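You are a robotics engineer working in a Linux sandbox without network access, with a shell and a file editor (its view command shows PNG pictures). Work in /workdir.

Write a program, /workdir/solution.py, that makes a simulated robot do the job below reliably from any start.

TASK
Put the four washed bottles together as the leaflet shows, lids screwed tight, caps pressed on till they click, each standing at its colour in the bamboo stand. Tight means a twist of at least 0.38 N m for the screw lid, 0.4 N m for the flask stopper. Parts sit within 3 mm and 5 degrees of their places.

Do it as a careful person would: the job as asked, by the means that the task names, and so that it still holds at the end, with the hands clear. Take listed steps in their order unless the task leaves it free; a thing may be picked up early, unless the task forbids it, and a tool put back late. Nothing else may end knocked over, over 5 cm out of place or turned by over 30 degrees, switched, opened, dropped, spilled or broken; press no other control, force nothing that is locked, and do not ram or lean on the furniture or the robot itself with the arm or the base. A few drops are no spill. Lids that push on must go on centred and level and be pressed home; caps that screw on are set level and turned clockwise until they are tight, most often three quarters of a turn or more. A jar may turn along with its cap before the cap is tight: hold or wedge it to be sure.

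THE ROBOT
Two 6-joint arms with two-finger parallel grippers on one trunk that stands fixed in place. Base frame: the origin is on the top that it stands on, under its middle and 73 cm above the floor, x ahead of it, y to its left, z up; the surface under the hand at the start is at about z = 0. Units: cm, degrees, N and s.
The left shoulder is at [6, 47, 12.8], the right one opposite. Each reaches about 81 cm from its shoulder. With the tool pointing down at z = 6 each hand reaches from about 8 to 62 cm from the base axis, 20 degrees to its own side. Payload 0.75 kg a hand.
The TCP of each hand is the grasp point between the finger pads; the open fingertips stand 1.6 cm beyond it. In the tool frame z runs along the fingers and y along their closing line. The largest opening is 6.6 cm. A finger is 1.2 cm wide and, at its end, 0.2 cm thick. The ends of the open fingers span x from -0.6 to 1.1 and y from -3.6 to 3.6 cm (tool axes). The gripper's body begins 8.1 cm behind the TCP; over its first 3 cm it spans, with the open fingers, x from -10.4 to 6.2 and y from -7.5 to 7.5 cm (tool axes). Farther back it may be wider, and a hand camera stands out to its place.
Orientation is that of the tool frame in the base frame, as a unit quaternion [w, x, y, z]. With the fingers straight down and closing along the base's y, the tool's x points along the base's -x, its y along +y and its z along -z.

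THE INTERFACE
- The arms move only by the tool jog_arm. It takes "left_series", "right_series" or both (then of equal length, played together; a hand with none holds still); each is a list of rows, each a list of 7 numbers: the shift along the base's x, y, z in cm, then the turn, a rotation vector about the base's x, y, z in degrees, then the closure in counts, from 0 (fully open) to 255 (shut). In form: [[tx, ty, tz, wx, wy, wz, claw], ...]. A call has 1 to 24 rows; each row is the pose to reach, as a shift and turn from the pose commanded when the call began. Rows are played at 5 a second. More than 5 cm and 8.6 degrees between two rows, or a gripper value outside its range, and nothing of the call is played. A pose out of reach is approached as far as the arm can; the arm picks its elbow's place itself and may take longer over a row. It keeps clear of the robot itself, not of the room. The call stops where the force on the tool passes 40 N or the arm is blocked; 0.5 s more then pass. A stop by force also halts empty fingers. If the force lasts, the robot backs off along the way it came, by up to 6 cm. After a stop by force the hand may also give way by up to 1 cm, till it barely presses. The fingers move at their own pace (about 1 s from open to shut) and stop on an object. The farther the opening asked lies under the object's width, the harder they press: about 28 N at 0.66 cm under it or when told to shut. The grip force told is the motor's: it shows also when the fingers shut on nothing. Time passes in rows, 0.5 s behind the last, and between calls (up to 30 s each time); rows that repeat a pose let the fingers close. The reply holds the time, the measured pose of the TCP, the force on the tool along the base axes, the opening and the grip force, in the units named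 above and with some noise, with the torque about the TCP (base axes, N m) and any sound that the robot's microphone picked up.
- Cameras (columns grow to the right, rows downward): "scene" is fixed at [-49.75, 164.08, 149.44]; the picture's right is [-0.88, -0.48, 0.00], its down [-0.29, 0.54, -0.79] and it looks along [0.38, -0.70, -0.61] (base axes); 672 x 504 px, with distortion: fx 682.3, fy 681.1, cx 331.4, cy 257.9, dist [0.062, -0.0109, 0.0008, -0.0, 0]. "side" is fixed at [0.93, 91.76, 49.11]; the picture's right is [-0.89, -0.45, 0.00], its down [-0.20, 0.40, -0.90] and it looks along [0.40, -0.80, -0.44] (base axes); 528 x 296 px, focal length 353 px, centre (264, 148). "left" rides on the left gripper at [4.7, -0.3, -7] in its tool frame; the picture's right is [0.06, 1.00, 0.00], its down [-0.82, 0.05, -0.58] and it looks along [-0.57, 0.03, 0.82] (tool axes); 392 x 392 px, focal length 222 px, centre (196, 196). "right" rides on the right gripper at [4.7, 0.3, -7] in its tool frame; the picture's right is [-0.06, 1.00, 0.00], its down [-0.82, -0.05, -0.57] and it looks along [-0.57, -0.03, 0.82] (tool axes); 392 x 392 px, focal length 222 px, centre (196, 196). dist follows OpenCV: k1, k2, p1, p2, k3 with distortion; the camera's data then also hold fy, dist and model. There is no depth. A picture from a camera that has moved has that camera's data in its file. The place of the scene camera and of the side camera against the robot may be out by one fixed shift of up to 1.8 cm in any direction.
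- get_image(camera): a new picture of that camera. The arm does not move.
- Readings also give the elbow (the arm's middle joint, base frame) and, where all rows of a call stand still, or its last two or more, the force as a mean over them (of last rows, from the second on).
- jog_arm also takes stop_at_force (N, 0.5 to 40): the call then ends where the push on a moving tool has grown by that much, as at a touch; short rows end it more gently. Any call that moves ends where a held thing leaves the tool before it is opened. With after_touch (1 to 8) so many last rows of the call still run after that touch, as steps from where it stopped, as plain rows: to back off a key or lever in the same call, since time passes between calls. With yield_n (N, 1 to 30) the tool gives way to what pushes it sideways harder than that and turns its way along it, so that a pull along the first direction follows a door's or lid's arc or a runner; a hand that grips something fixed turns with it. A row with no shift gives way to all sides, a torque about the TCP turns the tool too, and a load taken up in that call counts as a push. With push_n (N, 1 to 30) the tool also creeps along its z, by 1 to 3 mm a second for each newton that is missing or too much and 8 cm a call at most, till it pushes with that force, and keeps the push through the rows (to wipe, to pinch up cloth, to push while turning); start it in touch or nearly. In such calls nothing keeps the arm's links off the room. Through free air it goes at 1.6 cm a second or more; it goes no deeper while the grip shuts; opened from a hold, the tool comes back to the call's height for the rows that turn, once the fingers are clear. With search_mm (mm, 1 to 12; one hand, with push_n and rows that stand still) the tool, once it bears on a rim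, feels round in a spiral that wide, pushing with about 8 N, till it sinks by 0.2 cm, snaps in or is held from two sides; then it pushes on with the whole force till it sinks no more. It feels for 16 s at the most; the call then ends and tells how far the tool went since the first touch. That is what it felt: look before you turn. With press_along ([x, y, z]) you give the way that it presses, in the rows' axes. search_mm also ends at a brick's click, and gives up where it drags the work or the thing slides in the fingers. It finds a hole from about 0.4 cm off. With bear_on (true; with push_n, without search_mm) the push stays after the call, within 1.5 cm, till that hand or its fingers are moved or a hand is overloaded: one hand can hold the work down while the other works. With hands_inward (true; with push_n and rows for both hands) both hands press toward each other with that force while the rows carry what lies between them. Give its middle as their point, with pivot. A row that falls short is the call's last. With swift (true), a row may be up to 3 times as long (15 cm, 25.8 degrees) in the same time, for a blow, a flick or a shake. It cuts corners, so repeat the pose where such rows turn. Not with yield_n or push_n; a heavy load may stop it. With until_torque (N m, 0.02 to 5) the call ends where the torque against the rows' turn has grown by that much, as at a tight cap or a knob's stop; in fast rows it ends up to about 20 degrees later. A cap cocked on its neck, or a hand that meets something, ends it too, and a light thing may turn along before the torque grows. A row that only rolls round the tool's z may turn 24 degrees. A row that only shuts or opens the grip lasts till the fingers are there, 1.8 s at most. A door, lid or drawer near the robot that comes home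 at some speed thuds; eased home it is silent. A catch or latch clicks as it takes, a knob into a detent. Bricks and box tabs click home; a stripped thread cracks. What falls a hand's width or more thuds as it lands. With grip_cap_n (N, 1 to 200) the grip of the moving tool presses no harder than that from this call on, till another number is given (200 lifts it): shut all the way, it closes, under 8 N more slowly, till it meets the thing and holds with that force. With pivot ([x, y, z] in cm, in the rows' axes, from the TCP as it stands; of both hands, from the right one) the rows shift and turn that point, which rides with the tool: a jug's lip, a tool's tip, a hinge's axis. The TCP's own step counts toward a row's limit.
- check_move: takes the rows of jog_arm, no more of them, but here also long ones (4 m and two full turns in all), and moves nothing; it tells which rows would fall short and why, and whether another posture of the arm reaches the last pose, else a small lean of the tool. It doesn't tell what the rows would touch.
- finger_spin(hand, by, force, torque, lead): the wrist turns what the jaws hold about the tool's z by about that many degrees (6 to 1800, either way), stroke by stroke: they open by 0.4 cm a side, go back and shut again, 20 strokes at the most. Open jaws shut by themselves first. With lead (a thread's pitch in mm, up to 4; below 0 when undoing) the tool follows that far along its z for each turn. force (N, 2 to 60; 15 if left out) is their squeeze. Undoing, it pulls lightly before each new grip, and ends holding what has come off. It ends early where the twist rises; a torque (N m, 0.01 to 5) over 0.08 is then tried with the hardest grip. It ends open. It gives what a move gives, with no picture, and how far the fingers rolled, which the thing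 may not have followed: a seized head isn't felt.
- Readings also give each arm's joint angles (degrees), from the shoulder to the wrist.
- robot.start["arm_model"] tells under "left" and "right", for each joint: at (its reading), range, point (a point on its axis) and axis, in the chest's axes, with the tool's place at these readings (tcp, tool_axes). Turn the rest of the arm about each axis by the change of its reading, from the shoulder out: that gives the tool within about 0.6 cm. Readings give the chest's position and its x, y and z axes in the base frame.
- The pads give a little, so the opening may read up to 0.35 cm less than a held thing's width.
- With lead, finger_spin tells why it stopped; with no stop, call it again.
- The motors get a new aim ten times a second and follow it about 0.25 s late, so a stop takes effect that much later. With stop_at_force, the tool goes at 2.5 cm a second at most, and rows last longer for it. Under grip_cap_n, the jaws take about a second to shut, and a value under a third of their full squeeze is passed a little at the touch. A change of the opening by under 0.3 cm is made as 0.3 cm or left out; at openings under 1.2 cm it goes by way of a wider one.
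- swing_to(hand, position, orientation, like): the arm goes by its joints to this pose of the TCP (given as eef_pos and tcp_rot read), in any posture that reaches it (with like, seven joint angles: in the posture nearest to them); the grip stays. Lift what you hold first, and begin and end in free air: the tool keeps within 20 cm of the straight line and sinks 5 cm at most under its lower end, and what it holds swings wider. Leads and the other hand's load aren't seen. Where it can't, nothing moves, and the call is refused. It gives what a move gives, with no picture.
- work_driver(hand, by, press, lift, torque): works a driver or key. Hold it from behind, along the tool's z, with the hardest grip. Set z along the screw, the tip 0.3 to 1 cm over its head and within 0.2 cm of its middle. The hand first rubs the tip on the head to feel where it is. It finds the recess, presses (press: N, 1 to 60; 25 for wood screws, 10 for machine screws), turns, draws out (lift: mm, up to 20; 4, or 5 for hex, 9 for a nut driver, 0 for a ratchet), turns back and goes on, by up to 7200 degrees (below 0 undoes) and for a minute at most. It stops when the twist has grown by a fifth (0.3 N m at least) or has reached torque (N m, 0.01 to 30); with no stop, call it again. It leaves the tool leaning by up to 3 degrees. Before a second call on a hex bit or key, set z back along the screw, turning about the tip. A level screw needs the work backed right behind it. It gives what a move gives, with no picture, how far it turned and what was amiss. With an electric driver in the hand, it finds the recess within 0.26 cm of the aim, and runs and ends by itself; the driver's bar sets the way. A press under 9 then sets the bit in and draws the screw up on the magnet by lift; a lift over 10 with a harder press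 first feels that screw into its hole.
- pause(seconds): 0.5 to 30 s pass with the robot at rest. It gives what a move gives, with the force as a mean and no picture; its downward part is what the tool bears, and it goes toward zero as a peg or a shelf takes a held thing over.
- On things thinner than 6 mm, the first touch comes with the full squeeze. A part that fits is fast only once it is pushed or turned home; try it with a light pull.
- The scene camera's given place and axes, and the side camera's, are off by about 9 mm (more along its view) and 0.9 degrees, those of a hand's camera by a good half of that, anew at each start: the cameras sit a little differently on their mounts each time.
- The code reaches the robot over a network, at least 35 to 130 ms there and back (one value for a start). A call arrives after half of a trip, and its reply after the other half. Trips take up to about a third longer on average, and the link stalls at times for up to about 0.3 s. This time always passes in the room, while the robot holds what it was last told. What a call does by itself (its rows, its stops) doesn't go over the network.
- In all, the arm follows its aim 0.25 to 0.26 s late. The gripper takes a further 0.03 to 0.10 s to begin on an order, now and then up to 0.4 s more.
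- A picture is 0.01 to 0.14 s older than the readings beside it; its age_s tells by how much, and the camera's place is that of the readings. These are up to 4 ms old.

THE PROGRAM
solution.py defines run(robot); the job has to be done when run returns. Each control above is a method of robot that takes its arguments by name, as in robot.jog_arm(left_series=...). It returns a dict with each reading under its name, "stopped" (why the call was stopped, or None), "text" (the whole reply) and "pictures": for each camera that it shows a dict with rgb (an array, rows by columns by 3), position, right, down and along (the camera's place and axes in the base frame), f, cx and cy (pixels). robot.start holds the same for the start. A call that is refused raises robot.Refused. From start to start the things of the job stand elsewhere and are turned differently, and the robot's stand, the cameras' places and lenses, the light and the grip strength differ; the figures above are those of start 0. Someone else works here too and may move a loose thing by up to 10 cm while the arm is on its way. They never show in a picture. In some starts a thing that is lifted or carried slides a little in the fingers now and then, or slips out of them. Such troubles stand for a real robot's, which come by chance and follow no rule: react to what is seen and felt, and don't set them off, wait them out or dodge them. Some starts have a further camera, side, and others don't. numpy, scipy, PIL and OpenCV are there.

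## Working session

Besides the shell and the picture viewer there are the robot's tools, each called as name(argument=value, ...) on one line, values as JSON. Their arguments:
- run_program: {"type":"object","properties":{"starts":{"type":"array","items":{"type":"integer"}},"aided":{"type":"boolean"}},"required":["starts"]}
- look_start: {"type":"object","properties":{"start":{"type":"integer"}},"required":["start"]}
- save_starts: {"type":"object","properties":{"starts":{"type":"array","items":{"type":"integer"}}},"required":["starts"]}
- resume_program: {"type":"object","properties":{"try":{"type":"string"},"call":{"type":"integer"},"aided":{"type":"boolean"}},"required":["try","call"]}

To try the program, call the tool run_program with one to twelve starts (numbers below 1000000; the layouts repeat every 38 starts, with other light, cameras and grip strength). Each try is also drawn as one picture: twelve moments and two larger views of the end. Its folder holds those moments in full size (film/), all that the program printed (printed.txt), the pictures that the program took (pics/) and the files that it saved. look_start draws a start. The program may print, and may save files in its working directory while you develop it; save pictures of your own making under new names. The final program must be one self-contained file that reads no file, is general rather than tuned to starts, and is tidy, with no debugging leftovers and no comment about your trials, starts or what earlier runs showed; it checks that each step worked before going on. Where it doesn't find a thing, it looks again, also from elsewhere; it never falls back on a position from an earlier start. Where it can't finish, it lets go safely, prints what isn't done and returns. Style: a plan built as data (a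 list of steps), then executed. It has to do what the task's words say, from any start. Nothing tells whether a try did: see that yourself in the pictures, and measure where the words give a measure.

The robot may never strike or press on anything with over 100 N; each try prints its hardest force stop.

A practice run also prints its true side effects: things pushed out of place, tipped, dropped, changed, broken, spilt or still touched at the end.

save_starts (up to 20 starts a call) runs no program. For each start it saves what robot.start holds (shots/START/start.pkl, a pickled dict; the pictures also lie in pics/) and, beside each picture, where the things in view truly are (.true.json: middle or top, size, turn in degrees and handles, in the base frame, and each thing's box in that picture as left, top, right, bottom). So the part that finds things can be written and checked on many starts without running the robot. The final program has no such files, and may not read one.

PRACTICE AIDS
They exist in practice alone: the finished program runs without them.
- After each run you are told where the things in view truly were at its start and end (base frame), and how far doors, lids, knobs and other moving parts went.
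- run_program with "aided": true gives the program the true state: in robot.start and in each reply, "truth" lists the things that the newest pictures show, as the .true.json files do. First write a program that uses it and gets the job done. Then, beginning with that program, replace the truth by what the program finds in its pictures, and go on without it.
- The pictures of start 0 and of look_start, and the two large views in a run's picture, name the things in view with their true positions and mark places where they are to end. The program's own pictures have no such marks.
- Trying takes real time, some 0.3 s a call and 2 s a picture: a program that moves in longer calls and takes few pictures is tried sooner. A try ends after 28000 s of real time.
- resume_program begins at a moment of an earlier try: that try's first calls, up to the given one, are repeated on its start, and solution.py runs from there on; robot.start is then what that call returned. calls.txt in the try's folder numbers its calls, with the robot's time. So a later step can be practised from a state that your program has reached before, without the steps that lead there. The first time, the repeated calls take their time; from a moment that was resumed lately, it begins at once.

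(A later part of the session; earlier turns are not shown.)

```bash
cd /workdir; cat src/80_job.py
```

```text
# --------------------------------------------------------------------------- putting the bottles together

@dataclass(frozen=True)
class Step:
    action: str
    part: str
    base: str
    depth: float  # how far the part's foot ends under the top of its base


PLAN = [
    Step("insert", "infuser bottle", "stand", 2.6),
    Step("insert", "mixer bottle", "stand", 2.6),
    Step("insert", "tea flask", "stand", 2.6),
    Step("insert", "filter bottle", "stand", 2.6),
    Step("insert", "filter holder", "filter bottle", 7.0),
    Step("insert", "tea basket", "tea flask", 6.0),
    Step("sink", "wire ball", "mixer bottle", 14.6),
    Step("insert", "fruit basket", "infuser bottle", 8.5),
    Step("insert", "carbon filter", "filter holder", 3.6),
    Step("insert", "strainer", "mixer bottle", 1.4),
    Step("insert", "pip sieve", "fruit basket", 0.9),
    Step("screw", "yellow lid", "filter bottle", 1.25),
    Step("screw", "stopper", "tea flask", 1.25),
    Step("screw", "blue lid", "mixer bottle", 1.25),
    Step("screw", "green lid", "infuser bottle", 1.25),
    Step("click", "yellow cap", "yellow lid", 1.5),
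    Step("click", "red cup", "stopper", 2.95),
    Step("click", "blue cap", "blue lid", 1.5),
    Step("click", "green cap", "green lid", 1.5),
]
THREAD_START = 0.8  # how far a lid sinks over its neck before it is turned
TIGHT = 0.66  # N m as read at the wrist, which leaves well over 0.4 after the joints' friction
PRESSES = (8, 14, 19, 24, 29, 34)
LID_LIFT = 4.3  # from the grip on a lid to where the open fingers can swing over it
FINGERTIP = np.array([0.22, 0.0, 1.6])
CLICKS = {"click", "snap"}
ATTEMPTS = 6
# Offsets (in the direction of its swing, and across that) at which a part is tried on its opening.
FEELS = np.array([(0, 0), (1, 0), (-1, 0), (.5, .9), (-.5, -.9), (.5, -.9), (-.5, .9), (2, 0), (-2, 0),
                  (1.5, .9), (-1.5, -.9), (1.5, -.9), (-1.5, .9), (3, 0), (-3, 0)])


class Job(Carrier):
    """Carries out the steps of the plan."""

    def base_of(self, step):
        return self.parts.get(step.base, self.stand)

    def mouth(self, step):
        """The middle of the opening or spout that a step's part goes to."""
        if step.base == "stand":
            return self.stand.to_world(self.stand.shape.hole(self.parts[step.part].colour)) + step.depth * UP
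        return self.parts[step.base].top()

    def stack(self, step):
        """What the part of a step comes to touch or pass closely."""
        if step.base == "stand":
            return []
        return [part for part in self.parts.values() if part.base and part.bottle() is self.parts[step.base].bottle()]

    def headroom(self, step):
        return max([part.top()[2] - self.mouth(step)[2] for part in self.stack(step)] + [0])

    def vantage(self, arm, axes, above, marks):
        """Joints near those that hold the part at above, from which the camera sees much of one of the marks.

        Returns them and that mark, which is None if none shows well.
        """
        best, hold = (-np.inf, None, None), arm.held
        others = [thing for thing in self.room.things if thing.at is not None]
        for back, aside in [(back, aside) for back in (0, 3, 6, 9, 13) for aside in (0, -3, 3, -6, 6)]:
            q = arm.model.joints(above + np.cross(axes[:, 1], UP) * -back + axes[:, 1] * aside - axes @ hold.at, axes)
            if in_range(q) and (back == aside == 0 or self.room.clearance(arm, q, hold=hold)[0] > 1.2):
                view = View(arm.model, q, arm.width)
                hold.carry(*arm.model.tool(q)[:2])
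                for k, mark in enumerate(marks):
                    points = visible_outline(view, mark, others)[0]
                    worth = min(np.exp(-(np.linalg.norm(points - above, axis=1) / 12) ** 2).sum(), 70) * (0.4 if k else 1)
                    worth += 20 * (len(points) > 25) - 2.5 * math.hypot(back, aside)
                    best = max(best, (worth, q, mark if len(points) > 25 else None), key=lambda item: item[0])
        if best[1] is None:
            raise Trouble(f"the {hold.thing.name} cannot be brought to its place")
        return best[1:]

    def present(self, step, lowest, gap):
        """Fetches the part and holds it upright, its foot gap over the middle of the mouth."""
        part, base = self.parts[step.part], self.base_of(step)
        sunk = self.stand.at[2]
        for member in self.rack():
            member.at = member.at - sunk * UP
        high = self.headroom(step) + 2.2
        arm, axes = self.fetch(part, self.mouth(step) - lowest * UP, lowest + high, self.stack(step))
        marks = self.rack() if base is self.stand else [base, *self.stack(step)]
        q, mark = self.vantage(arm, arm.held.upright(axes), self.mouth(step) + high * UP, marks)
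        self.go(arm, q)
        shot = self.look(arm)
        self.measure_held(arm, shot)
        if mark and not self.measure(shot, mark, 1.2):
            raise Trouble(f"the {mark.name} is not seen at its place")
        for height, pace in ((high - 1, 2.0), (gap, 1.0)):
            arm.reach(arm.held.at, self.mouth(step) + height * UP, arm.held.upright(axes), pace)
            arm.settle(arm.held.at, self.mouth(step) + height * UP, arm.held.upright(axes), 0.15, 0.3, 3)
            self.check(arm)
        shot = self.look(arm)
        self.measure_held(arm, shot)
        self.measure(shot, base, 0.3)
        arm.settle(arm.held.at, self.mouth(step) + gap * UP, arm.held.upright(axes), 0.07, 0.25, 5)
        self.check(arm)
        return arm, arm.held.upright(axes)

    def lower(self, arm, step, axes, depth, offset=0.0):
        """Lowers the held part's foot to this depth under the mouth; returns by how much it stays above that."""
        goal = self.mouth(step) - depth * UP + offset
        arm.reach(arm.held.at, goal, axes, 0.8)
        self.check(arm)
        arm.held.carry(*arm.pose())
        self.note("lower", step.part, arm.held.thing.at - goal, arm.force)
        return arm.held.thing.at[2] - goal[2]

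    def seat(self, step):
        """Takes a step's part as part of the rack from now on."""
        part = self.parts[step.part]
        part.base, part.at, part.axes = self.base_of(step), self.mouth(step) - step.depth * UP, np.eye(3)

    def is_seated(self, shot, step):
        """Whether this picture shows a step's part upright at its place."""
        part = self.parts[step.part]
        self.measure(shot, self.base_of(step), 0.8)
        others = [thing for thing in self.room.things if thing.at is not None and thing is not part]
        probe = replace(part)
        match = lock(shot, probe, others, 0.8)
        count, share, _ = fit([shot], probe, others, np.diag([.3, .3, .4, 3, 3, 0])[:5], probe.top(), (3, 2, 1.5))
        self.note("inspect", part.name, probe.top() - part.top(), lean(probe.axes), match, count, share, shot, probe)
        return match > 0.2 and share > 0.35 and np.abs(probe.top() - part.top()).max() < 0.7 and lean(probe.axes) < 6

    def looks_seated(self, step):
        return any(self.is_seated(shot, step) for shot in self.looks_at(self.parts[step.part].top()))

    def leave(self, arm, step):
        """Lets the part go, and checks in a picture that it has got to its place."""
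        self.let_go(arm)
        self.seat(step)
        if not self.is_seated(self.look(arm), step) and not self.looks_seated(step):
            self.doubt(step, "is not seen to sit right")

    def doubt(self, step, reason):
        """Searches the table for a part that was not confirmed at its place; if it is not there, it is left."""
        part = self.parts[step.part]
        self.find_again(part)
        if part.at is not None:
            raise Trouble(f"the {part.name} fell off")
        self.seat(step)
        print(f"The {part.name} {reason}.")

    def feel_in(self, arm, step, axes, depth):
        """Feels with the held part's foot for the opening, most of all in the direction that it can swing in."""
        frame = np.array([unit(np.cross(axes[:, 1], UP)), axes[:, 1]]) * (0.17 if step.action == "click" else 0.3)
        for k, offset in enumerate(FEELS @ frame):
            if k:
                arm.reach(arm.held.at, self.mouth(step) + offset + 0.5 * UP, axes, 1.0)
                arm.settle(arm.held.at, self.mouth(step) + offset + 0.5 * UP, axes, 0.07, 0.25, 4)
            if self.lower(arm, step, axes, depth, offset) < 0.55:
                return offset
        raise Trouble(f"the {step.part} does not go in")

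    def insert(self, step):
        """Lowers a part into its opening as far as the fingers can follow, and lets it go."""
        if self.parts[step.part].base is None:
            depth = min(step.depth - 0.1, self.parts[step.part].shape.grip - 0.15)
            arm, axes = self.present(step, depth, 0.55)
            offset = self.feel_in(arm, step, axes, 1.0) if depth > 1.3 else np.zeros(3)
            if self.lower(arm, step, axes, depth, offset) > 0.6:
                raise Trouble(f"the {step.part} does not go down to its seat")
            self.leave(arm, step)

    def sink(self, step):
        """Lets a part go in the mouth of its bottle, and listens for it to land."""
        arm, axes = self.present(step, 0.6, 0.4)
        if self.lower(arm, step, axes, 0.6) > 0.6:
            raise Trouble(f"the {step.part} does not go in")
        arm.heard.clear()
        self.let_go(arm)
        self.seat(step)
        if "thud" not in arm.heard:
            self.doubt(step, "was not heard to land")

    def stacked_with(self, part):
        return [other for other in self.parts.values() if other.base and other.bottle() is part.bottle()]

    def best_stroke(self, part, longest, wedge=np.zeros(3)):
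        """The arm and its tool axes, ten degrees apart, for the best clockwise turn (up to longest) that it can give a lid.

        The turn must also be possible with the bottle leaning by the rotation vector wedge.
        """
        best, foot, count = (0, None, None), part.bottle().at, longest // 10
        for arm in self.arms:
            for tilt in TILTS[:-1]:
                axes = tool_axes(heading(arm.side, part.at) + np.arange(150, -151, -10), tilt)
                tcp = part.at + grip_point(part.shape, tilt) - axes @ TIP
                q = np.array([arm.model.joints(foot + (tcp - foot) @ spin(wedge).T, spin(wedge) @ axes),
                              arm.model.joints(tcp, axes), arm.model.joints(tcp + LID_LIFT * UP, axes)])
                good = (in_range(q) & (q[..., 2] > 36) & (np.abs(q[..., 3:]) < [70, 110, 150]).all(-1)).all(0)
                for poses in q[:2] if good.any() else ():
                    gaps = self.room.clearance(arm, poses[good], OPEN, ignore=self.stacked_with(part))
                    good[good] = (gaps > 0.25) | (gaps.max() <= 0.25)
                first = 0
                for last in range(len(good)):
                    if not good[last] or np.abs(q[:, last] - q[:, last - 1]).max() > 25:
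                        first = last + (not good[last])
                    worth = (min(last - first, count) + 0.1 * (last - first)) * (1 - tilt / 70)
                    if worth > best[0]:
                        best = worth, arm, axes[first:last + 1]
        if best[1] is None:
            raise Trouble(f"the {part.name} cannot be turned")
        return best[1], best[2][max(len(best[2]) - count - 1, 0) // 2:][:count + 1]

    def grip_lid(self, arm, part, axes):
        """Brings the fingers down round a lid that sits on its bottle, and shuts them."""
        inside, above = grip_point(part.shape, lean(axes)), LID_LIFT * UP
        tcp, tool = arm.pose()
        if np.linalg.norm(tcp + tool @ TIP - part.at - inside - above) < 1.0 and abs(lean(tool) - lean(axes)) < 3:
            ends = [(bearing(frame) - heading(arm.side, part.at) + 180) % 360 - 180 for frame in (tool, axes)]
            arm.follow([self.joints_for(arm, TIP, part.at + inside + above, about(2, yaw) @ axes)
                        for yaw in np.linspace(ends[0] - ends[1], 0, 12)[1:]])
        else:
            self.go(arm, self.joints_for(arm, TIP, part.at + inside + above, axes))
        if not self.measure(self.look(arm), part, 0.6):
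            raise Trouble(f"the {part.name} is not seen on its bottle")
        arm.reach(TIP, part.at + inside + 3.2 * UP, axes, 1.0)
        arm.settle(TIP, part.at + inside + 3.2 * UP, axes, 0.15, 0.5, 3)
        arm.reach(TIP, part.at + inside, axes, 1.0)
        arm.settle(TIP, part.at + inside, axes, 0.13, 0.3, 3)
        self.check(arm)
        arm.set_width(0)
        if abs(arm.width - part.shape.width + 0.1) > 0.5:
            raise Trouble(f"the fingers missed the {part.name}")

    def release_lid(self, arm, middle, axes):
        arm.set_width(OPEN)
        axes = about(2, bearing(arm.pose()[1]) - bearing(axes)) @ axes
        arm.reach(TIP, middle + LID_LIFT * UP, axes, 1.5)
        arm.settle(TIP, middle + LID_LIFT * UP, axes, 0.5, 0.5, 3)

    def run_down(self, part):
        """Gives a lid one clockwise stroke, pressing on it so that the bottle stays. Returns the degrees turned."""
        arm, stroke = self.best_stroke(part, 160)
        self.grip_lid(arm, part, stroke[0])
        (tcp, tool), path, degrees = arm.pose(), [arm.q] * 2, 10 * (len(stroke) - 1)
        for angle in np.linspace(0, degrees, int(degrees / 7.6) + 2)[1:]:
            path.append(arm.model.refine(path[-1], TIP, tcp + tool @ TIP, about(2, -angle) @ tool, 1.0))
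        arm.play(path, push_n=11, press_along=DOWN)
        self.check(arm)
        self.note("run down", part.name, arm.side, lean(tool), degrees, arm.torque[2], arm.pose()[0] + arm.pose()[1] @ TIP - tcp - tool @ TIP)
        self.note("T", arm, part)
        self.release_lid(arm, tcp + tool @ TIP, stroke[0])
        return degrees

    def tighten(self, part, most):
        """Leans the bottle by up to most degrees, till it jams in its hole, and turns its lid. True if that is tight."""
        hinge = np.cross(UP, -np.sign(self.stand.axes[0, 1]) * self.stand.axes[:, 1])
        arm, stroke = self.best_stroke(part, 70, hinge * most)
        self.grip_lid(arm, part, stroke[0])
        (tcp, tool), foot, path, leaning, twist = arm.pose(), part.bottle().at, [arm.q] * 2, 9.0, 0.0
        middle = tcp + tool @ TIP
        for tip in spin(np.outer(np.linspace(0, leaning, 6)[1:], hinge)):
            path.append(arm.model.refine(path[-1], TIP, foot + tip @ (middle - foot), tip @ tool, 1.0))
        arm.play(path, push_n=12, press_along=DOWN)
        for _ in range(2 * len(stroke) - 2):
            self.check(arm)
            more = min(0.6, most - leaning) if twist < 0.5 else 0.0
            leaning += more
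            axis = spin(hinge * leaning) @ UP
            arm.jog([np.r_[0, 0, 0, more * hinge - 5 * axis]], pivot=list(foot - arm.pose()[0]))
            twist = (arm.torque + np.cross(arm.pose()[1] @ -TIP, arm.force) / 100) @ axis
            self.note("  twist", leaning, twist, arm.torque, arm.force)
            if twist > TIGHT:
                break
        self.note("T", arm, part)
        arm.forget_lag(arm.q)
        axes = about(2, bearing(spin(-hinge * leaning) @ arm.pose()[1]) - bearing(tool)) @ tool
        arm.play([arm.model.refine(arm.q, TIP, foot + tip @ (middle - foot), tip @ axes, 1.0)
                  for tip in spin(np.outer([8, 6, 4, 2, 0, 0], hinge))], push_n=3, press_along=DOWN)
        self.release_lid(arm, middle, stroke[0])
        return twist > TIGHT

    def screw(self, step):
        """Sets a lid level on the thread of its bottle, runs it down and tightens it."""
        part, turned = self.parts[step.part], 0
        if part.base is None:
            arm, axes = self.present(step, THREAD_START, 0.5)
            self.feel_in(arm, step, axes, THREAD_START + 0.1)
            self.press(arm, 5)
            self.note("set on", arm.held.thing.at - self.mouth(step))
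            self.leave(arm, replace(step, depth=THREAD_START))
        while turned < 470:
            turned += self.run_down(part)
        for most in np.linspace(12.5, 15, 8):
            if self.tighten(part, most):
                return self.seat(step)
            self.run_down(part)
        raise Trouble(f"the {part.name} does not get tight")

    def press_home(self, arm, step, point, axes):
        """Presses harder and harder, a point of the tool frame kept over the mouth. True as soon as a click is heard."""
        for force in PRESSES:
            tcp, tool = arm.pose()
            self.press(arm, force, 4, arm.model.refine(arm.q, point, np.r_[self.mouth(step)[:2], (tcp + tool @ point)[2]], axes))
            self.note("press", step.part, force, arm.pose()[0] + arm.pose()[1] @ point - self.mouth(step), arm.force)
            if arm.heard & CLICKS:
                break
        self.press(arm, 2, 4)
        return bool(arm.heard & CLICKS)

    def press_with_tips(self, step):
        """Presses on the middle of a cap with shut fingers. True if it is heard to click."""
        part = self.parts[step.part]
        options = [(cost, arm, axes) for arm in self.arms
                   for cost, axes in zip(*self.grips(arm, part, part.top() - part.shape.grip * UP, 3, self.stack(step)))]
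        _, arm, axes = min(options, key=lambda option: option[0])
        self.go(arm, self.joints_for(arm, FINGERTIP, part.top() + 2.5 * UP, axes))
        if not self.measure(self.look(arm), part, 0.8):
            raise Trouble(f"the {part.name} is not seen at its place")
        arm.set_width(0)
        arm.reach(FINGERTIP, part.top() + 0.6 * UP, axes, 1.0)
        arm.settle(FINGERTIP, part.top() + 0.6 * UP, axes, 0.15, 0.3, 3)
        arm.heard.clear()
        clicked = self.press_home(arm, step, FINGERTIP, axes)
        self.withdraw(arm)
        arm.set_width(OPEN)
        return clicked

    def click(self, step):
        """Presses a cap on till it is heard to click."""
        if self.parts[step.part].base is None:
            arm, axes = self.present(step, step.depth, 0.5)
            arm.heard.clear()
            self.feel_in(arm, step, axes, 1.0)
            self.lower(arm, step, axes, step.depth - 0.4)
            clicked = self.press_home(arm, step, arm.held.at, axes)
            self.leave(arm, step)
            if clicked:
                return
        if not self.press_with_tips(step):
            print(f"The {step.part} was not heard to click.")

    def recover(self, step):
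        """After a trouble: empties the hands, and finds out where the stand and the step's part are now."""
        part = self.parts[step.part]
        for arm in self.arms:
            self.free_hand(arm)
        near = part.at
        if part.base is None:
            part.at = None
        self.find_rack()
        if near is not None and np.linalg.norm((near - self.mouth(step))[:2]) < 2.5:
            self.seat(step)
            if self.looks_seated(step):
                return
        part.at = near
        self.find_again(part)

    def carry_out(self, step):
        """Does one step, and begins it anew after a trouble."""
        actions = {"insert": self.insert, "sink": self.sink, "screw": self.screw, "click": self.click}
        for attempt in range(ATTEMPTS):
            try:
                if attempt:
                    self.recover(step)
                return actions[step.action](step)
            except Trouble as trouble:
                print(f"Trouble: {trouble}.")
                self.note("TROUBLE", trouble)
        raise Trouble(f"gave up on the {step.part}")

    def finish(self):
        """Leaves both hands empty and well clear of everything."""
        for arm in self.arms:
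            try:
                self.free_hand(arm)
                self.travel(arm, self.polar(arm, *PARKED))
            except Trouble as trouble:
                print(f"Trouble: {trouble}.")


def run(robot):
    job, steps = Job(robot), list(PLAN)
    try:
        job.survey()
        while steps:
            job.carry_out(steps[0])
            steps.pop(0)
    except Trouble as trouble:
        print(f"Stopping: {trouble}.")
    job.finish()
    for step in steps:
        print(f"Not done: {step.action} {step.part} ({step.base}).")
    if not steps:
        print("All steps are done.")
```

```bash
cd /workdir; cat src/10_kin.py src/35_find.py; cat dev/wrap.py
```

```text
# --------------------------------------------------------------------------- geometry

UP = np.array([0.0, 0.0, 1.0])
SIDES = {"left": -1, "right": 1}
SHOULDER = {"left": np.array([6.0, 47.0, 12.8]), "right": np.array([6.0, -47.0, 12.8])}
UPPER_ARM, UPPER_BEND, FOREARM, HAND = math.hypot(30, 6), math.degrees(math.atan2(6, 30)), 30.0, 19.97
JOINT_LOW = np.array([-170.0, -100.0, 22.0, -100.0, -100.0, -165.0])
JOINT_HIGH = np.array([170.0, 69.0, 174.0, 100.0, 122.0, 165.0])
OPEN = 6.6
TIP = np.array([0.22, 0.0, 1.3])  # the point between the pads that does the gripping, tool frame


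def unit(v):
    return v / np.maximum(np.linalg.norm(v, axis=-1, keepdims=True), 1e-12)


def spin(vector):
    """Rotation matrices of rotation vectors in degrees."""
    return Rotation.from_rotvec(np.asarray(vector, float), degrees=True).as_matrix()


def spin_of(matrix):
    return Rotation.from_matrix(matrix).as_rotvec(degrees=True)


def about(axis, degrees):
    """Rotation matrices about the x (0), y (1) or z (2) axis."""
    angle = np.radians(degrees)
    i, j = (axis + 1) % 3, (axis + 2) % 3
    matrix = np.zeros(np.shape(angle) + (3, 3))
    matrix[..., axis, axis] = 1
    matrix[..., i, i] = matrix[..., j, j] = np.cos(angle)
    matrix[..., j, i] = np.sin(angle)
    matrix[..., i, j] = -np.sin(angle)
    return matrix


def rotate(matrix, vector):
    return np.einsum("...ij,...j->...i", matrix, vector)


def tool_axes(yaw, tilt=0.0, roll=0.0):
    """Fingers down, leaning by tilt towards the heading yaw, then rolled about themselves."""
    return about(2, yaw) @ about(1, 180 - np.asarray(tilt, float)) @ about(2, roll)


def lean(axes):
    """Degrees between a frame's z and the vertical."""
    return math.degrees(math.acos(min(1.0, abs(axes[2, 2]))))


def bearing(axes):
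    """The yaw of a tool that closes along a level line."""
    return math.degrees(math.atan2(-axes[0, 1], axes[1, 1]))


def heading(side, point):
    offset = np.asarray(point)[..., :2] - SHOULDER[side][:2]
    return np.degrees(np.arctan2(offset[..., 1], offset[..., 0]))


def forward(side, q):
    """TCP, tool axes, elbow and wrist of the ideal arm."""
    q, sign = np.asarray(q, float), SIDES[side]
    axes = about(2, sign * q[..., 0])
    elbow = SHOULDER[side] + (axes @ about(1, q[..., 1] + UPPER_BEND))[..., 2] * UPPER_ARM
    axes = axes @ about(1, q[..., 1] + q[..., 2])
    wrist = elbow + axes[..., 2] * FOREARM
    axes = axes @ about(2, sign * q[..., 3]) @ about(1, q[..., 4]) @ about(2, sign * q[..., 5])
    return wrist + axes[..., 2] * HAND, axes, elbow, wrist


def inverse(side, tcp, axes):
    """Joints of the ideal arm with the forearm rolled least; NaN where out of reach."""
    sign = SIDES[side]
    wrist = np.asarray(tcp) - axes[..., 2] * HAND - SHOULDER[side]
    cosine = ((wrist ** 2).sum(-1) - UPPER_ARM ** 2 - FOREARM ** 2) / (2 * UPPER_ARM * FOREARM)
    bend = np.arccos(np.clip(cosine, -1, 1))
    swing = np.degrees(np.arctan2(wrist[..., 1], wrist[..., 0]))
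    lift = np.degrees(np.arctan2(np.hypot(wrist[..., 0], wrist[..., 1]), wrist[..., 2])
                      - np.arctan2(FOREARM * np.sin(bend), UPPER_ARM + FOREARM * np.cos(bend)))
    bend = np.degrees(bend)
    rest = np.swapaxes(about(2, swing) @ about(1, lift + bend), -1, -2) @ axes
    way = np.where(rest[..., 0, 2] < 0, -1.0, 1.0)
    q = np.stack([sign * swing, lift - UPPER_BEND, bend + UPPER_BEND,
                  sign * np.degrees(np.arctan2(way * rest[..., 1, 2], way * rest[..., 0, 2])),
                  way * np.degrees(np.arccos(np.clip(rest[..., 2, 2], -1, 1))),
                  sign * np.degrees(np.arctan2(way * rest[..., 2, 1], -way * rest[..., 2, 0]))], -1)
    return np.where((np.abs(cosine) < 1)[..., None], q, np.nan)


def in_range(q):
    return ((q >= JOINT_LOW) & (q <= JOINT_HIGH)).all(-1)


def slopes(pose_of, x, step=0.01):
    """A pose (point, axes) and its 6 x n derivative (cm, degrees) by the vector x."""
    points, axes = pose_of(x + np.vstack([np.zeros(len(x)), step * np.eye(len(x))]))[:2]
    change = np.hstack([points[1:] - points[0], spin_of(axes[1:] @ axes[0].T)])
    return points[0], axes[0], change.T / step


def difference(point, axes, from_point, from_axes):
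    return np.r_[point - from_point, spin_of(axes @ from_axes.T)]


class Model:
    """Where one arm's tool and camera truly are, given its joint readings.

    The errors are: six joint offsets, three sags under gravity, the tilt and shift of the arm's
    foot, and the shift and turn of the camera on its mount.
    """
    SPREAD = np.array([1.5, 1.5, 1.5, 3, 3, 3, .4, .4, .4, .25, .25, .2, .2, .2, .35, .35, .5, .35, .35, .35])

    def __init__(self, side):
        self.side = side
        self.error = np.zeros(20)
        self.prior, self.prior_weight = np.zeros(20), np.diag(self.SPREAD ** -2.0)
        mirror = -SIDES[side]
        self.lens = np.array([4.72, -0.285 * mirror, -7.03])
        self.lens_axes = Rotation.from_matrix(np.array([[.0605 * mirror, .998, 0], [-.8165, .0495 * mirror, -.575],
                                                        [-.574, .035 * mirror, .818]]).T).as_matrix()

    def offsets(self, q, error):
        forearm = np.sin(np.radians(q[..., 1] + q[..., 2]))
        upper = np.sin(np.radians(q[..., 1] + UPPER_BEND))
        hand = np.sin(np.radians(q[..., 1] + q[..., 2] + q[..., 4]))
        nil = np.zeros_like(hand * error[..., 0])
        return error[..., :6] + np.stack([nil, error[..., 6] * (upper + 0.6 * forearm - 1),
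                                          error[..., 7] * (forearm + 0.4 * hand - 1), nil,
                                          error[..., 8] * hand, nil], -1)

    def foot(self, error):
        return about(0, error[..., 9]) @ about(1, error[..., 10]), SHOULDER[self.side] + error[..., 11:14]

    def tool(self, q, error=None):
        error = self.error if error is None else error
        tcp, axes, elbow, wrist = forward(self.side, q + self.offsets(q, error))
        tilt, origin = self.foot(error)
        return rotate(tilt, tcp - SHOULDER[self.side]) + origin, tilt @ axes, elbow, wrist

    def mount(self, error=None):
        error = self.error if error is None else error
        return self.lens + error[..., 14:17], spin(error[..., 17:20]) @ self.lens_axes

    def camera(self, q, error=None):
        tcp, axes = self.tool(q, error)[:2]
        lens, lens_axes = self.mount(error)
        return tcp + rotate(axes, lens), axes @ lens_axes

    def joints(self, tcp, axes):
        """Readings that bring the tool near this true pose."""
        q = inverse(self.side, np.asarray(tcp) - self.error[11:14], axes)
        return q - self.offsets(q, self.error)

    def refine(self, q, point, goal, axes, yaw_weight=0.05):
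        """Readings near q that put a point of the tool frame at goal, with these tool axes."""
        def pose_of(joints):
            tcp, tool = self.tool(joints)[:2]
            return tcp + tool @ point, tool

        weight = np.array([10, 10, 10, 1, 1, yaw_weight])
        for _ in range(6):
            at, tool, slope = slopes(pose_of, q)
            slope, miss = slope * weight[:, None], difference(goal, axes, at, tool) * weight
            step = np.linalg.solve(slope.T @ slope + 0.001 * np.eye(6), slope.T @ miss)
            q = q + step * min(1, 10 / max(np.abs(step).max(), 1e-9))
            if np.abs(step).max() < 0.02:
                break
        return q
# --------------------------------------------------------------------------- finding things

def post_points(x, y, radius, height):
    return np.vstack([ring(radius, z, 12, x, y)[0] for z in (0, height)])


def hull_points(thing, margin=0.35):
    shape = thing.shape
    if isinstance(shape, StandShape):
        return thing.to_world([(x * 18.9, y * 5.1, z) for x in (-1, 1) for y in (-1, 1) for z in (0, 3.6)])
    return thing.to_world(np.vstack([ring(r + margin, z + margin * (z > 0), 12)[0] for r, z in shape.outer]))


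def unexplained(shot, bodies):
    """The pixels that neither the fingers nor any of these convex bodies (sets of points) cover."""
    mask = shot.free.copy()
    for points in bodies:
        ahead = (points - shot.eye) @ shot.axes[:, 2] > 1
        if ahead.any():
            pixels = np.clip(shot.pixels(points), -5000, 5000)
            cv2.fillConvexPoly(mask, cv2.convexHull(pixels.astype(np.int32)), 0)
    return cv2.erode(mask, np.ones((3, 3), np.uint8))


def colour_template(shape):
    """Points (across, towards the eye, up) that lie within a standing shape's outline, and just beyond it."""
    heights = np.linspace(0, shape.height, 2 * int(shape.height / 4.5) + 5)[1::2]
    inside = [(x * r, y * r, z) for z, r in zip(heights, shape.radius_at(heights)) for x, y in ((-.7, 0), (.7, 0), (0, .8))]
    top = shape.outer[shape.outer[:, 0] > 0.6 * shape.radius][-1]
    inside += [(x * top[0], -0.65 * top[0], top[1]) for x in (-0.35, 0.35)]
    beyond = shape.radius + 0.8
    outside = [(way * beyond, 0, z) for z in heights for way in (-1, 1)]
    outside += [(x * beyond, y * (beyond + 0.2), z) for x in (-0.3, 0.3) for y, z in ((-1, shape.height), (1, 0))]
    return np.array(inside), np.array(outside)


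def likeness(views, thing, places):
    """For each place, how far the thing's colour fills its outline and ends there (up to 1), and each view's say."""
    templates, scores, says = colour_template(thing.shape), [], []
    for shot, mask in views:
        towards = unit((shot.eye - places) * [1, 1, 0])
        frames = np.stack([np.cross(UP, towards), towards, np.broadcast_to(UP, towards.shape)], 1)
        means, shares = [], []
        for template in templates:
            points = places[:, None] + template @ frames
            pixels = shot.pixels(points)
            seen = sample(mask, pixels) * ((points - shot.eye) @ shot.axes[:, 2] > 2)
            means.append((sample(shot.tints[thing.colour], pixels) / 255 * seen).sum(1) / np.maximum(seen.sum(1), 1))
            shares.append(seen.mean(1))
        scores.append(means[0] - means[1])
        says.append(shares[0] ** 2 * shares[1] * np.minimum(1, 40 / np.linalg.norm(places - shot.eye, axis=1)) ** 3)
    scores, says = np.array(scores), np.array(says)
    return (scores * says).sum(0) / (says.sum(0) + 0.05), says


def coloured_places(views, thing, places):
    """Those of the places where the middle of the thing would show its colour in the views that see it."""
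    points, total, count = places + thing.shape.height / 2 * UP, 0, 0.01
    for shot, mask in views:
        pixels = shot.pixels(points)
        seen = sample(mask, pixels) * ((points - shot.eye) @ shot.axes[:, 2] > 2)
        tint = cv2.dilate(shot.tints[thing.colour], np.ones((5, 5), np.uint8))
        total, count = total + sample(tint, pixels) / 255 * seen, count + seen
    return places[total / count > 0.4]


def best_place(views, thing, places, others):
    """Where among these places a thing most likely stands, and how well it fits there (0.3 and more is good)."""
    places, best = coloured_places(views, thing, places), (None, 0.0)
    if not len(places):
        return best
    scores, says = likeness(views, thing, places)
    for _ in range(4):
        index = scores.argmax()
        if scores[index] < 0.15:
            break
        fits, say = [], says[:, index]
        chosen = [k for k in np.argsort(-say)[:5] if say[k] > 0.15 * say.max()]
        for k in chosen:
            probe = Thing(thing.name, thing.colour, thing.shape, places[index].copy())
            fits.append([lock(views[k][0], probe, others, 1.5), *probe.at])
        match, *place = np.average(fits, 0, say[chosen])
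        if math.sqrt(scores[index]) * match > best[1]:
            best = np.array(place), math.sqrt(scores[index]) * match
        scores[np.linalg.norm(places - places[index], axis=1) < 2.5] = 0
    return best


def point_cloud(shots):
    """Printed and other distinct spots that two pictures share."""
    sift, matcher, features, cloud = cv2.SIFT_create(900), cv2.BFMatcher(), [], [np.zeros((0, 3))]
    for shot in shots:
        spots, looks = sift.detectAndCompute(np.clip(shot.image.mean(2) * 170, 0, 255).astype(np.uint8), shot.free)
        if len(spots) < 5:
            continue
        rays = unit(shot.rays(np.array([spot.pt for spot in spots]) - 0.25))
        for eye, other_rays, other_looks in features:
            base = shot.eye - eye
            if 5 < np.linalg.norm(base) < 35:
                pairs = np.array([(a.queryIdx, a.trainIdx) for a, b in matcher.knnMatch(looks, other_looks, k=2)
                                  if a.distance < 0.8 * b.distance], int).reshape(-1, 2)
                mine, theirs = rays[pairs[:, 0]], other_rays[pairs[:, 1]]
                normal = np.cross(mine, theirs)
                square = np.maximum((normal ** 2).sum(1), 1e-9)
                near, far = ((np.cross(-base, ray) * normal).sum(1) / square for ray in (theirs, mine))
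                good = (np.abs(normal @ base) < 0.008 * near * np.sqrt(square)) & (square > 0.02) & (near > 10) & (far > 10)
                cloud.append((shot.eye + mine * near[:, None])[good])
        features.append((shot.eye, rays, looks))
    return np.vstack(cloud)


def find_leaflet(cloud, stand, rng):
    """The middle of the leaflet's lower edge and its axes (x pointing behind it), from its printed spots."""
    points = cloud[(cloud[:, 2] > 3) & (cloud[:, 2] < 30) & (cloud[:, 0] > stand.at[0])]
    if len(points) < 30:
        return None
    triples = points[rng.integers(len(points), size=(500, 3))]
    normals = unit(np.cross(triples[:, 1] - triples[:, 0], triples[:, 2] - triples[:, 0]))
    near = (np.abs(normals @ points.T - (normals * triples[:, 0]).sum(1)[:, None]) < 0.4) & normals.any(1)[:, None]
    points = points[near[near.sum(1).argmax()]]
    middle = points.mean(0)
    normal = np.linalg.svd(points - middle, full_matrices=False)[2][2]
    behind = unit(normal * [1, 1, 0]) * np.sign(normal[0])
    along = np.cross(UP, behind)
    slope = np.cross(normal, along)
    foot = middle - slope * middle[2] / slope[2]
    return foot + along * np.percentile((points - foot) @ along, [1, 99]).mean(), np.c_[behind, along, UP]


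# ---- development wrapper
import sys, pickle as _pk, time as _time, os as _os, traceback as _tb


TRU = False


class Rec:
    def __init__(s, robot, n=0):
        s._r = robot; s.start = robot.start; s.Refused = robot.Refused; s.n = n; s.t = robot.start.get('t', 0); s.truth = None; s.last = robot.start; s.f = open('log.txt', 'w')
    def __getattr__(s, name):
        def call(**k):
            r = getattr(s._r, name)(**k); s.n += 1
            if 'truth' in r:
                s.truth = r['truth']
                if name == 'get_image':
                    with open('truth.txt', 'a') as f: f.write(repr((s.n, [(t['name'], t.get('centre'), t.get('size'), t.get('tilt'), t.get('yaw')) for t in s.truth])) + '\n')
            if 't' in r:
                s.t = r['t']; s.last = r; h = 'right' if 'right_series' in k else 'left'
                extra = [l for l in r['text'].split('\n') if not re.match(r'(t:|left|right|chest|truth)', l) and l.strip()]
                s.f.write(f"{s.n} t{s.t} {name} {h} rows {len(k.get(h + '_series', []))} { {a: b for a, b in k.items() if 'series' not in a} } p {r[h + '_eef_pos']} F {r[h + '_contact_force']} T {r[h + '_torque']} w {r[h + '_gripper_width']} {r['stopped']} {' '.join(extra)[:300]}\n"); s.f.flush()
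                if r['stopped'] or 'heard' in r['text']: print('   !', s.n, str(r['stopped'])[:70], '' if r['stopped'] else ' '.join(extra)[:160], file=_out)
            return r
        return call


def _fmt(w):
    if isinstance(w, np.ndarray): return '[' + ' '.join(f'{x:.2f}' for x in w) + ']'
    if isinstance(w, (float, np.floating)): return f'{w:.2f}'
    return str(w)


def _match(job, probe):
    c = probe.to_world([0, 0, probe.shape.height / 2])
    L = [t for t in job.robot.truth or [] if 'centre' in t and abs(t['size'][2] - probe.shape.height) < .25 and (probe.name == 'stand' or abs(t['size'][0] - 2 * probe.shape.radius) < .25) and np.linalg.norm(t['centre'] - c) < 4]
    return (min(L, key=lambda t: np.linalg.norm(t['centre'] - c)) if L else None), c


def _true(job, probe):
    t, c = _match(job, probe)
    return f"| true {_fmt(t['centre'] - c)} tilt {t['tilt']} yaw {t['yaw']}" if t else ''


def _note(self, *words):
    if words[0] == 'T': return tru(self, *words[1:]) if TRU else None
    if len(words) > 2 and isinstance(words[-2], Shot):
        shot, probe = words[-2:]; words = words[:-2]
        im = cv2.resize((255 * np.clip(shot.image[..., ::-1] * .75, 0, 1) ** .8).astype(np.uint8), None, fx=1.5, fy=1.5, interpolation=cv2.INTER_CUBIC)
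        others = [] if words[0] == 'held' else [t for t in self.room.things if t.at is not None and t.name != probe.name]
        for u in shot.pixels(visible_outline(shot, probe, others)[0]): cv2.circle(im, tuple(((u + .5) * 1.5).astype(int)), 1, (255, 0, 255), -1)
        _os.makedirs('dbg', exist_ok=True); cv2.imwrite(f'dbg/{self.robot.n:04d}_{words[0]}.jpg', im[::-1, ::-1])
        arm = [a for a in self.arms if a.model is shot.model][0]
        _pk.dump(dict(n=self.robot.n, side=arm.side, q=shot.q, width=shot.width, error=arm.model.error, name=probe.name, held=arm.held and (arm.held.thing.name, arm.held.at, arm.held.axes, arm.held.share),
                      things={t.name: (t.at, t.axes, t.base and t.base.name) for t in self.room.things}, truth=self.robot.truth), open(f'dbg/{self.robot.n:04d}_{words[0]}.pkl', 'wb'))
        words += (_true(self, probe),)
    print(f'{self.robot.n:4d} {self.robot.t:6.1f}', *map(_fmt, words), file=_out, flush=True)


Workplace.note = _note


def dump(job, tag):
    S = dict(n=job.robot.n, arms=[(a.model.error, a.claw, a.lag, a.held and (a.held.thing.name, a.held.at, a.held.axes)) for a in job.arms],
             things={t.name: (t.at, t.axes, t.base and t.base.name) for t in job.room.things}, room=(job.room.leaflet, job.room.clutter, job.room.span), pos=job.robot.last['left_eef_pos'] + job.robot.last['right_eef_pos'], t=job.robot.t)
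    _pk.dump(S, open(f'state_{tag}.pkl', 'wb')); print('== state', tag, 'call', job.robot.n, 'cpu', round(_time.process_time()), file=_out, flush=True)


def restore(job, S):
    T = {t.name: t for t in job.room.things}
    for n, (at, axes, base) in S['things'].items(): T[n].at, T[n].axes, T[n].base = at, axes, base and T[base]
    for a, (e, c, lag, held) in zip(job.arms, S['arms']):
        a.model.error, a.claw, a.lag, a.lag_known = e, c, lag, True
        if held: a.held = Hold(T[held[0]], held[1], held[2], .8)
    job.room.leaflet, job.room.clutter, job.room.span = S['room']


def dev_job(robot, state=None):
    global _out
    _out = open('notes.txt', 'w'); cv2.setNumThreads(1)
    if state:
        S = _pk.load(open(state, 'rb')); robot.start = robot.pause(seconds=.5); job = Job(Rec(robot, S['n'] + 1)); restore(job, S); return job
    return Job(Rec(robot))


def tru(job, arm, part):
    job.robot.get_image(camera=arm.side); out = []
    for p in (part, part.bottle(), job.stand):
        t, c = _match(job, p); out.append(f"{p.name[:6]} {t['centre']} y{t['yaw']:.0f} t{t['tilt']}" if t else '-')
    job.note('  t', ' | '.join(out))


def dev_run(robot, state=None, first=0, last=19):
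    job = dev_job(robot, state); tag = 'b' if state else ''
    try:
        if not state: job.survey(); dump(job, '00')
        for i, step in list(enumerate(PLAN))[first:last]:
            job.note('STEP', step.part); job.carry_out(step); dump(job, f'{i + 1:02d}' + tag)
        if last == 19: job.finish(); print('ALL DONE', job.robot.n, round(job.robot.t), 'cpu', round(_time.process_time()))
    except Exception: print(job.robot.n, _tb.format_exc()[-(60 if isinstance(sys.exc_info()[1], Trouble) else 400):]); dump(job, 'x'); [job.robot.get_image(camera=c) for c in ('left', 'right', 'scene')]
```

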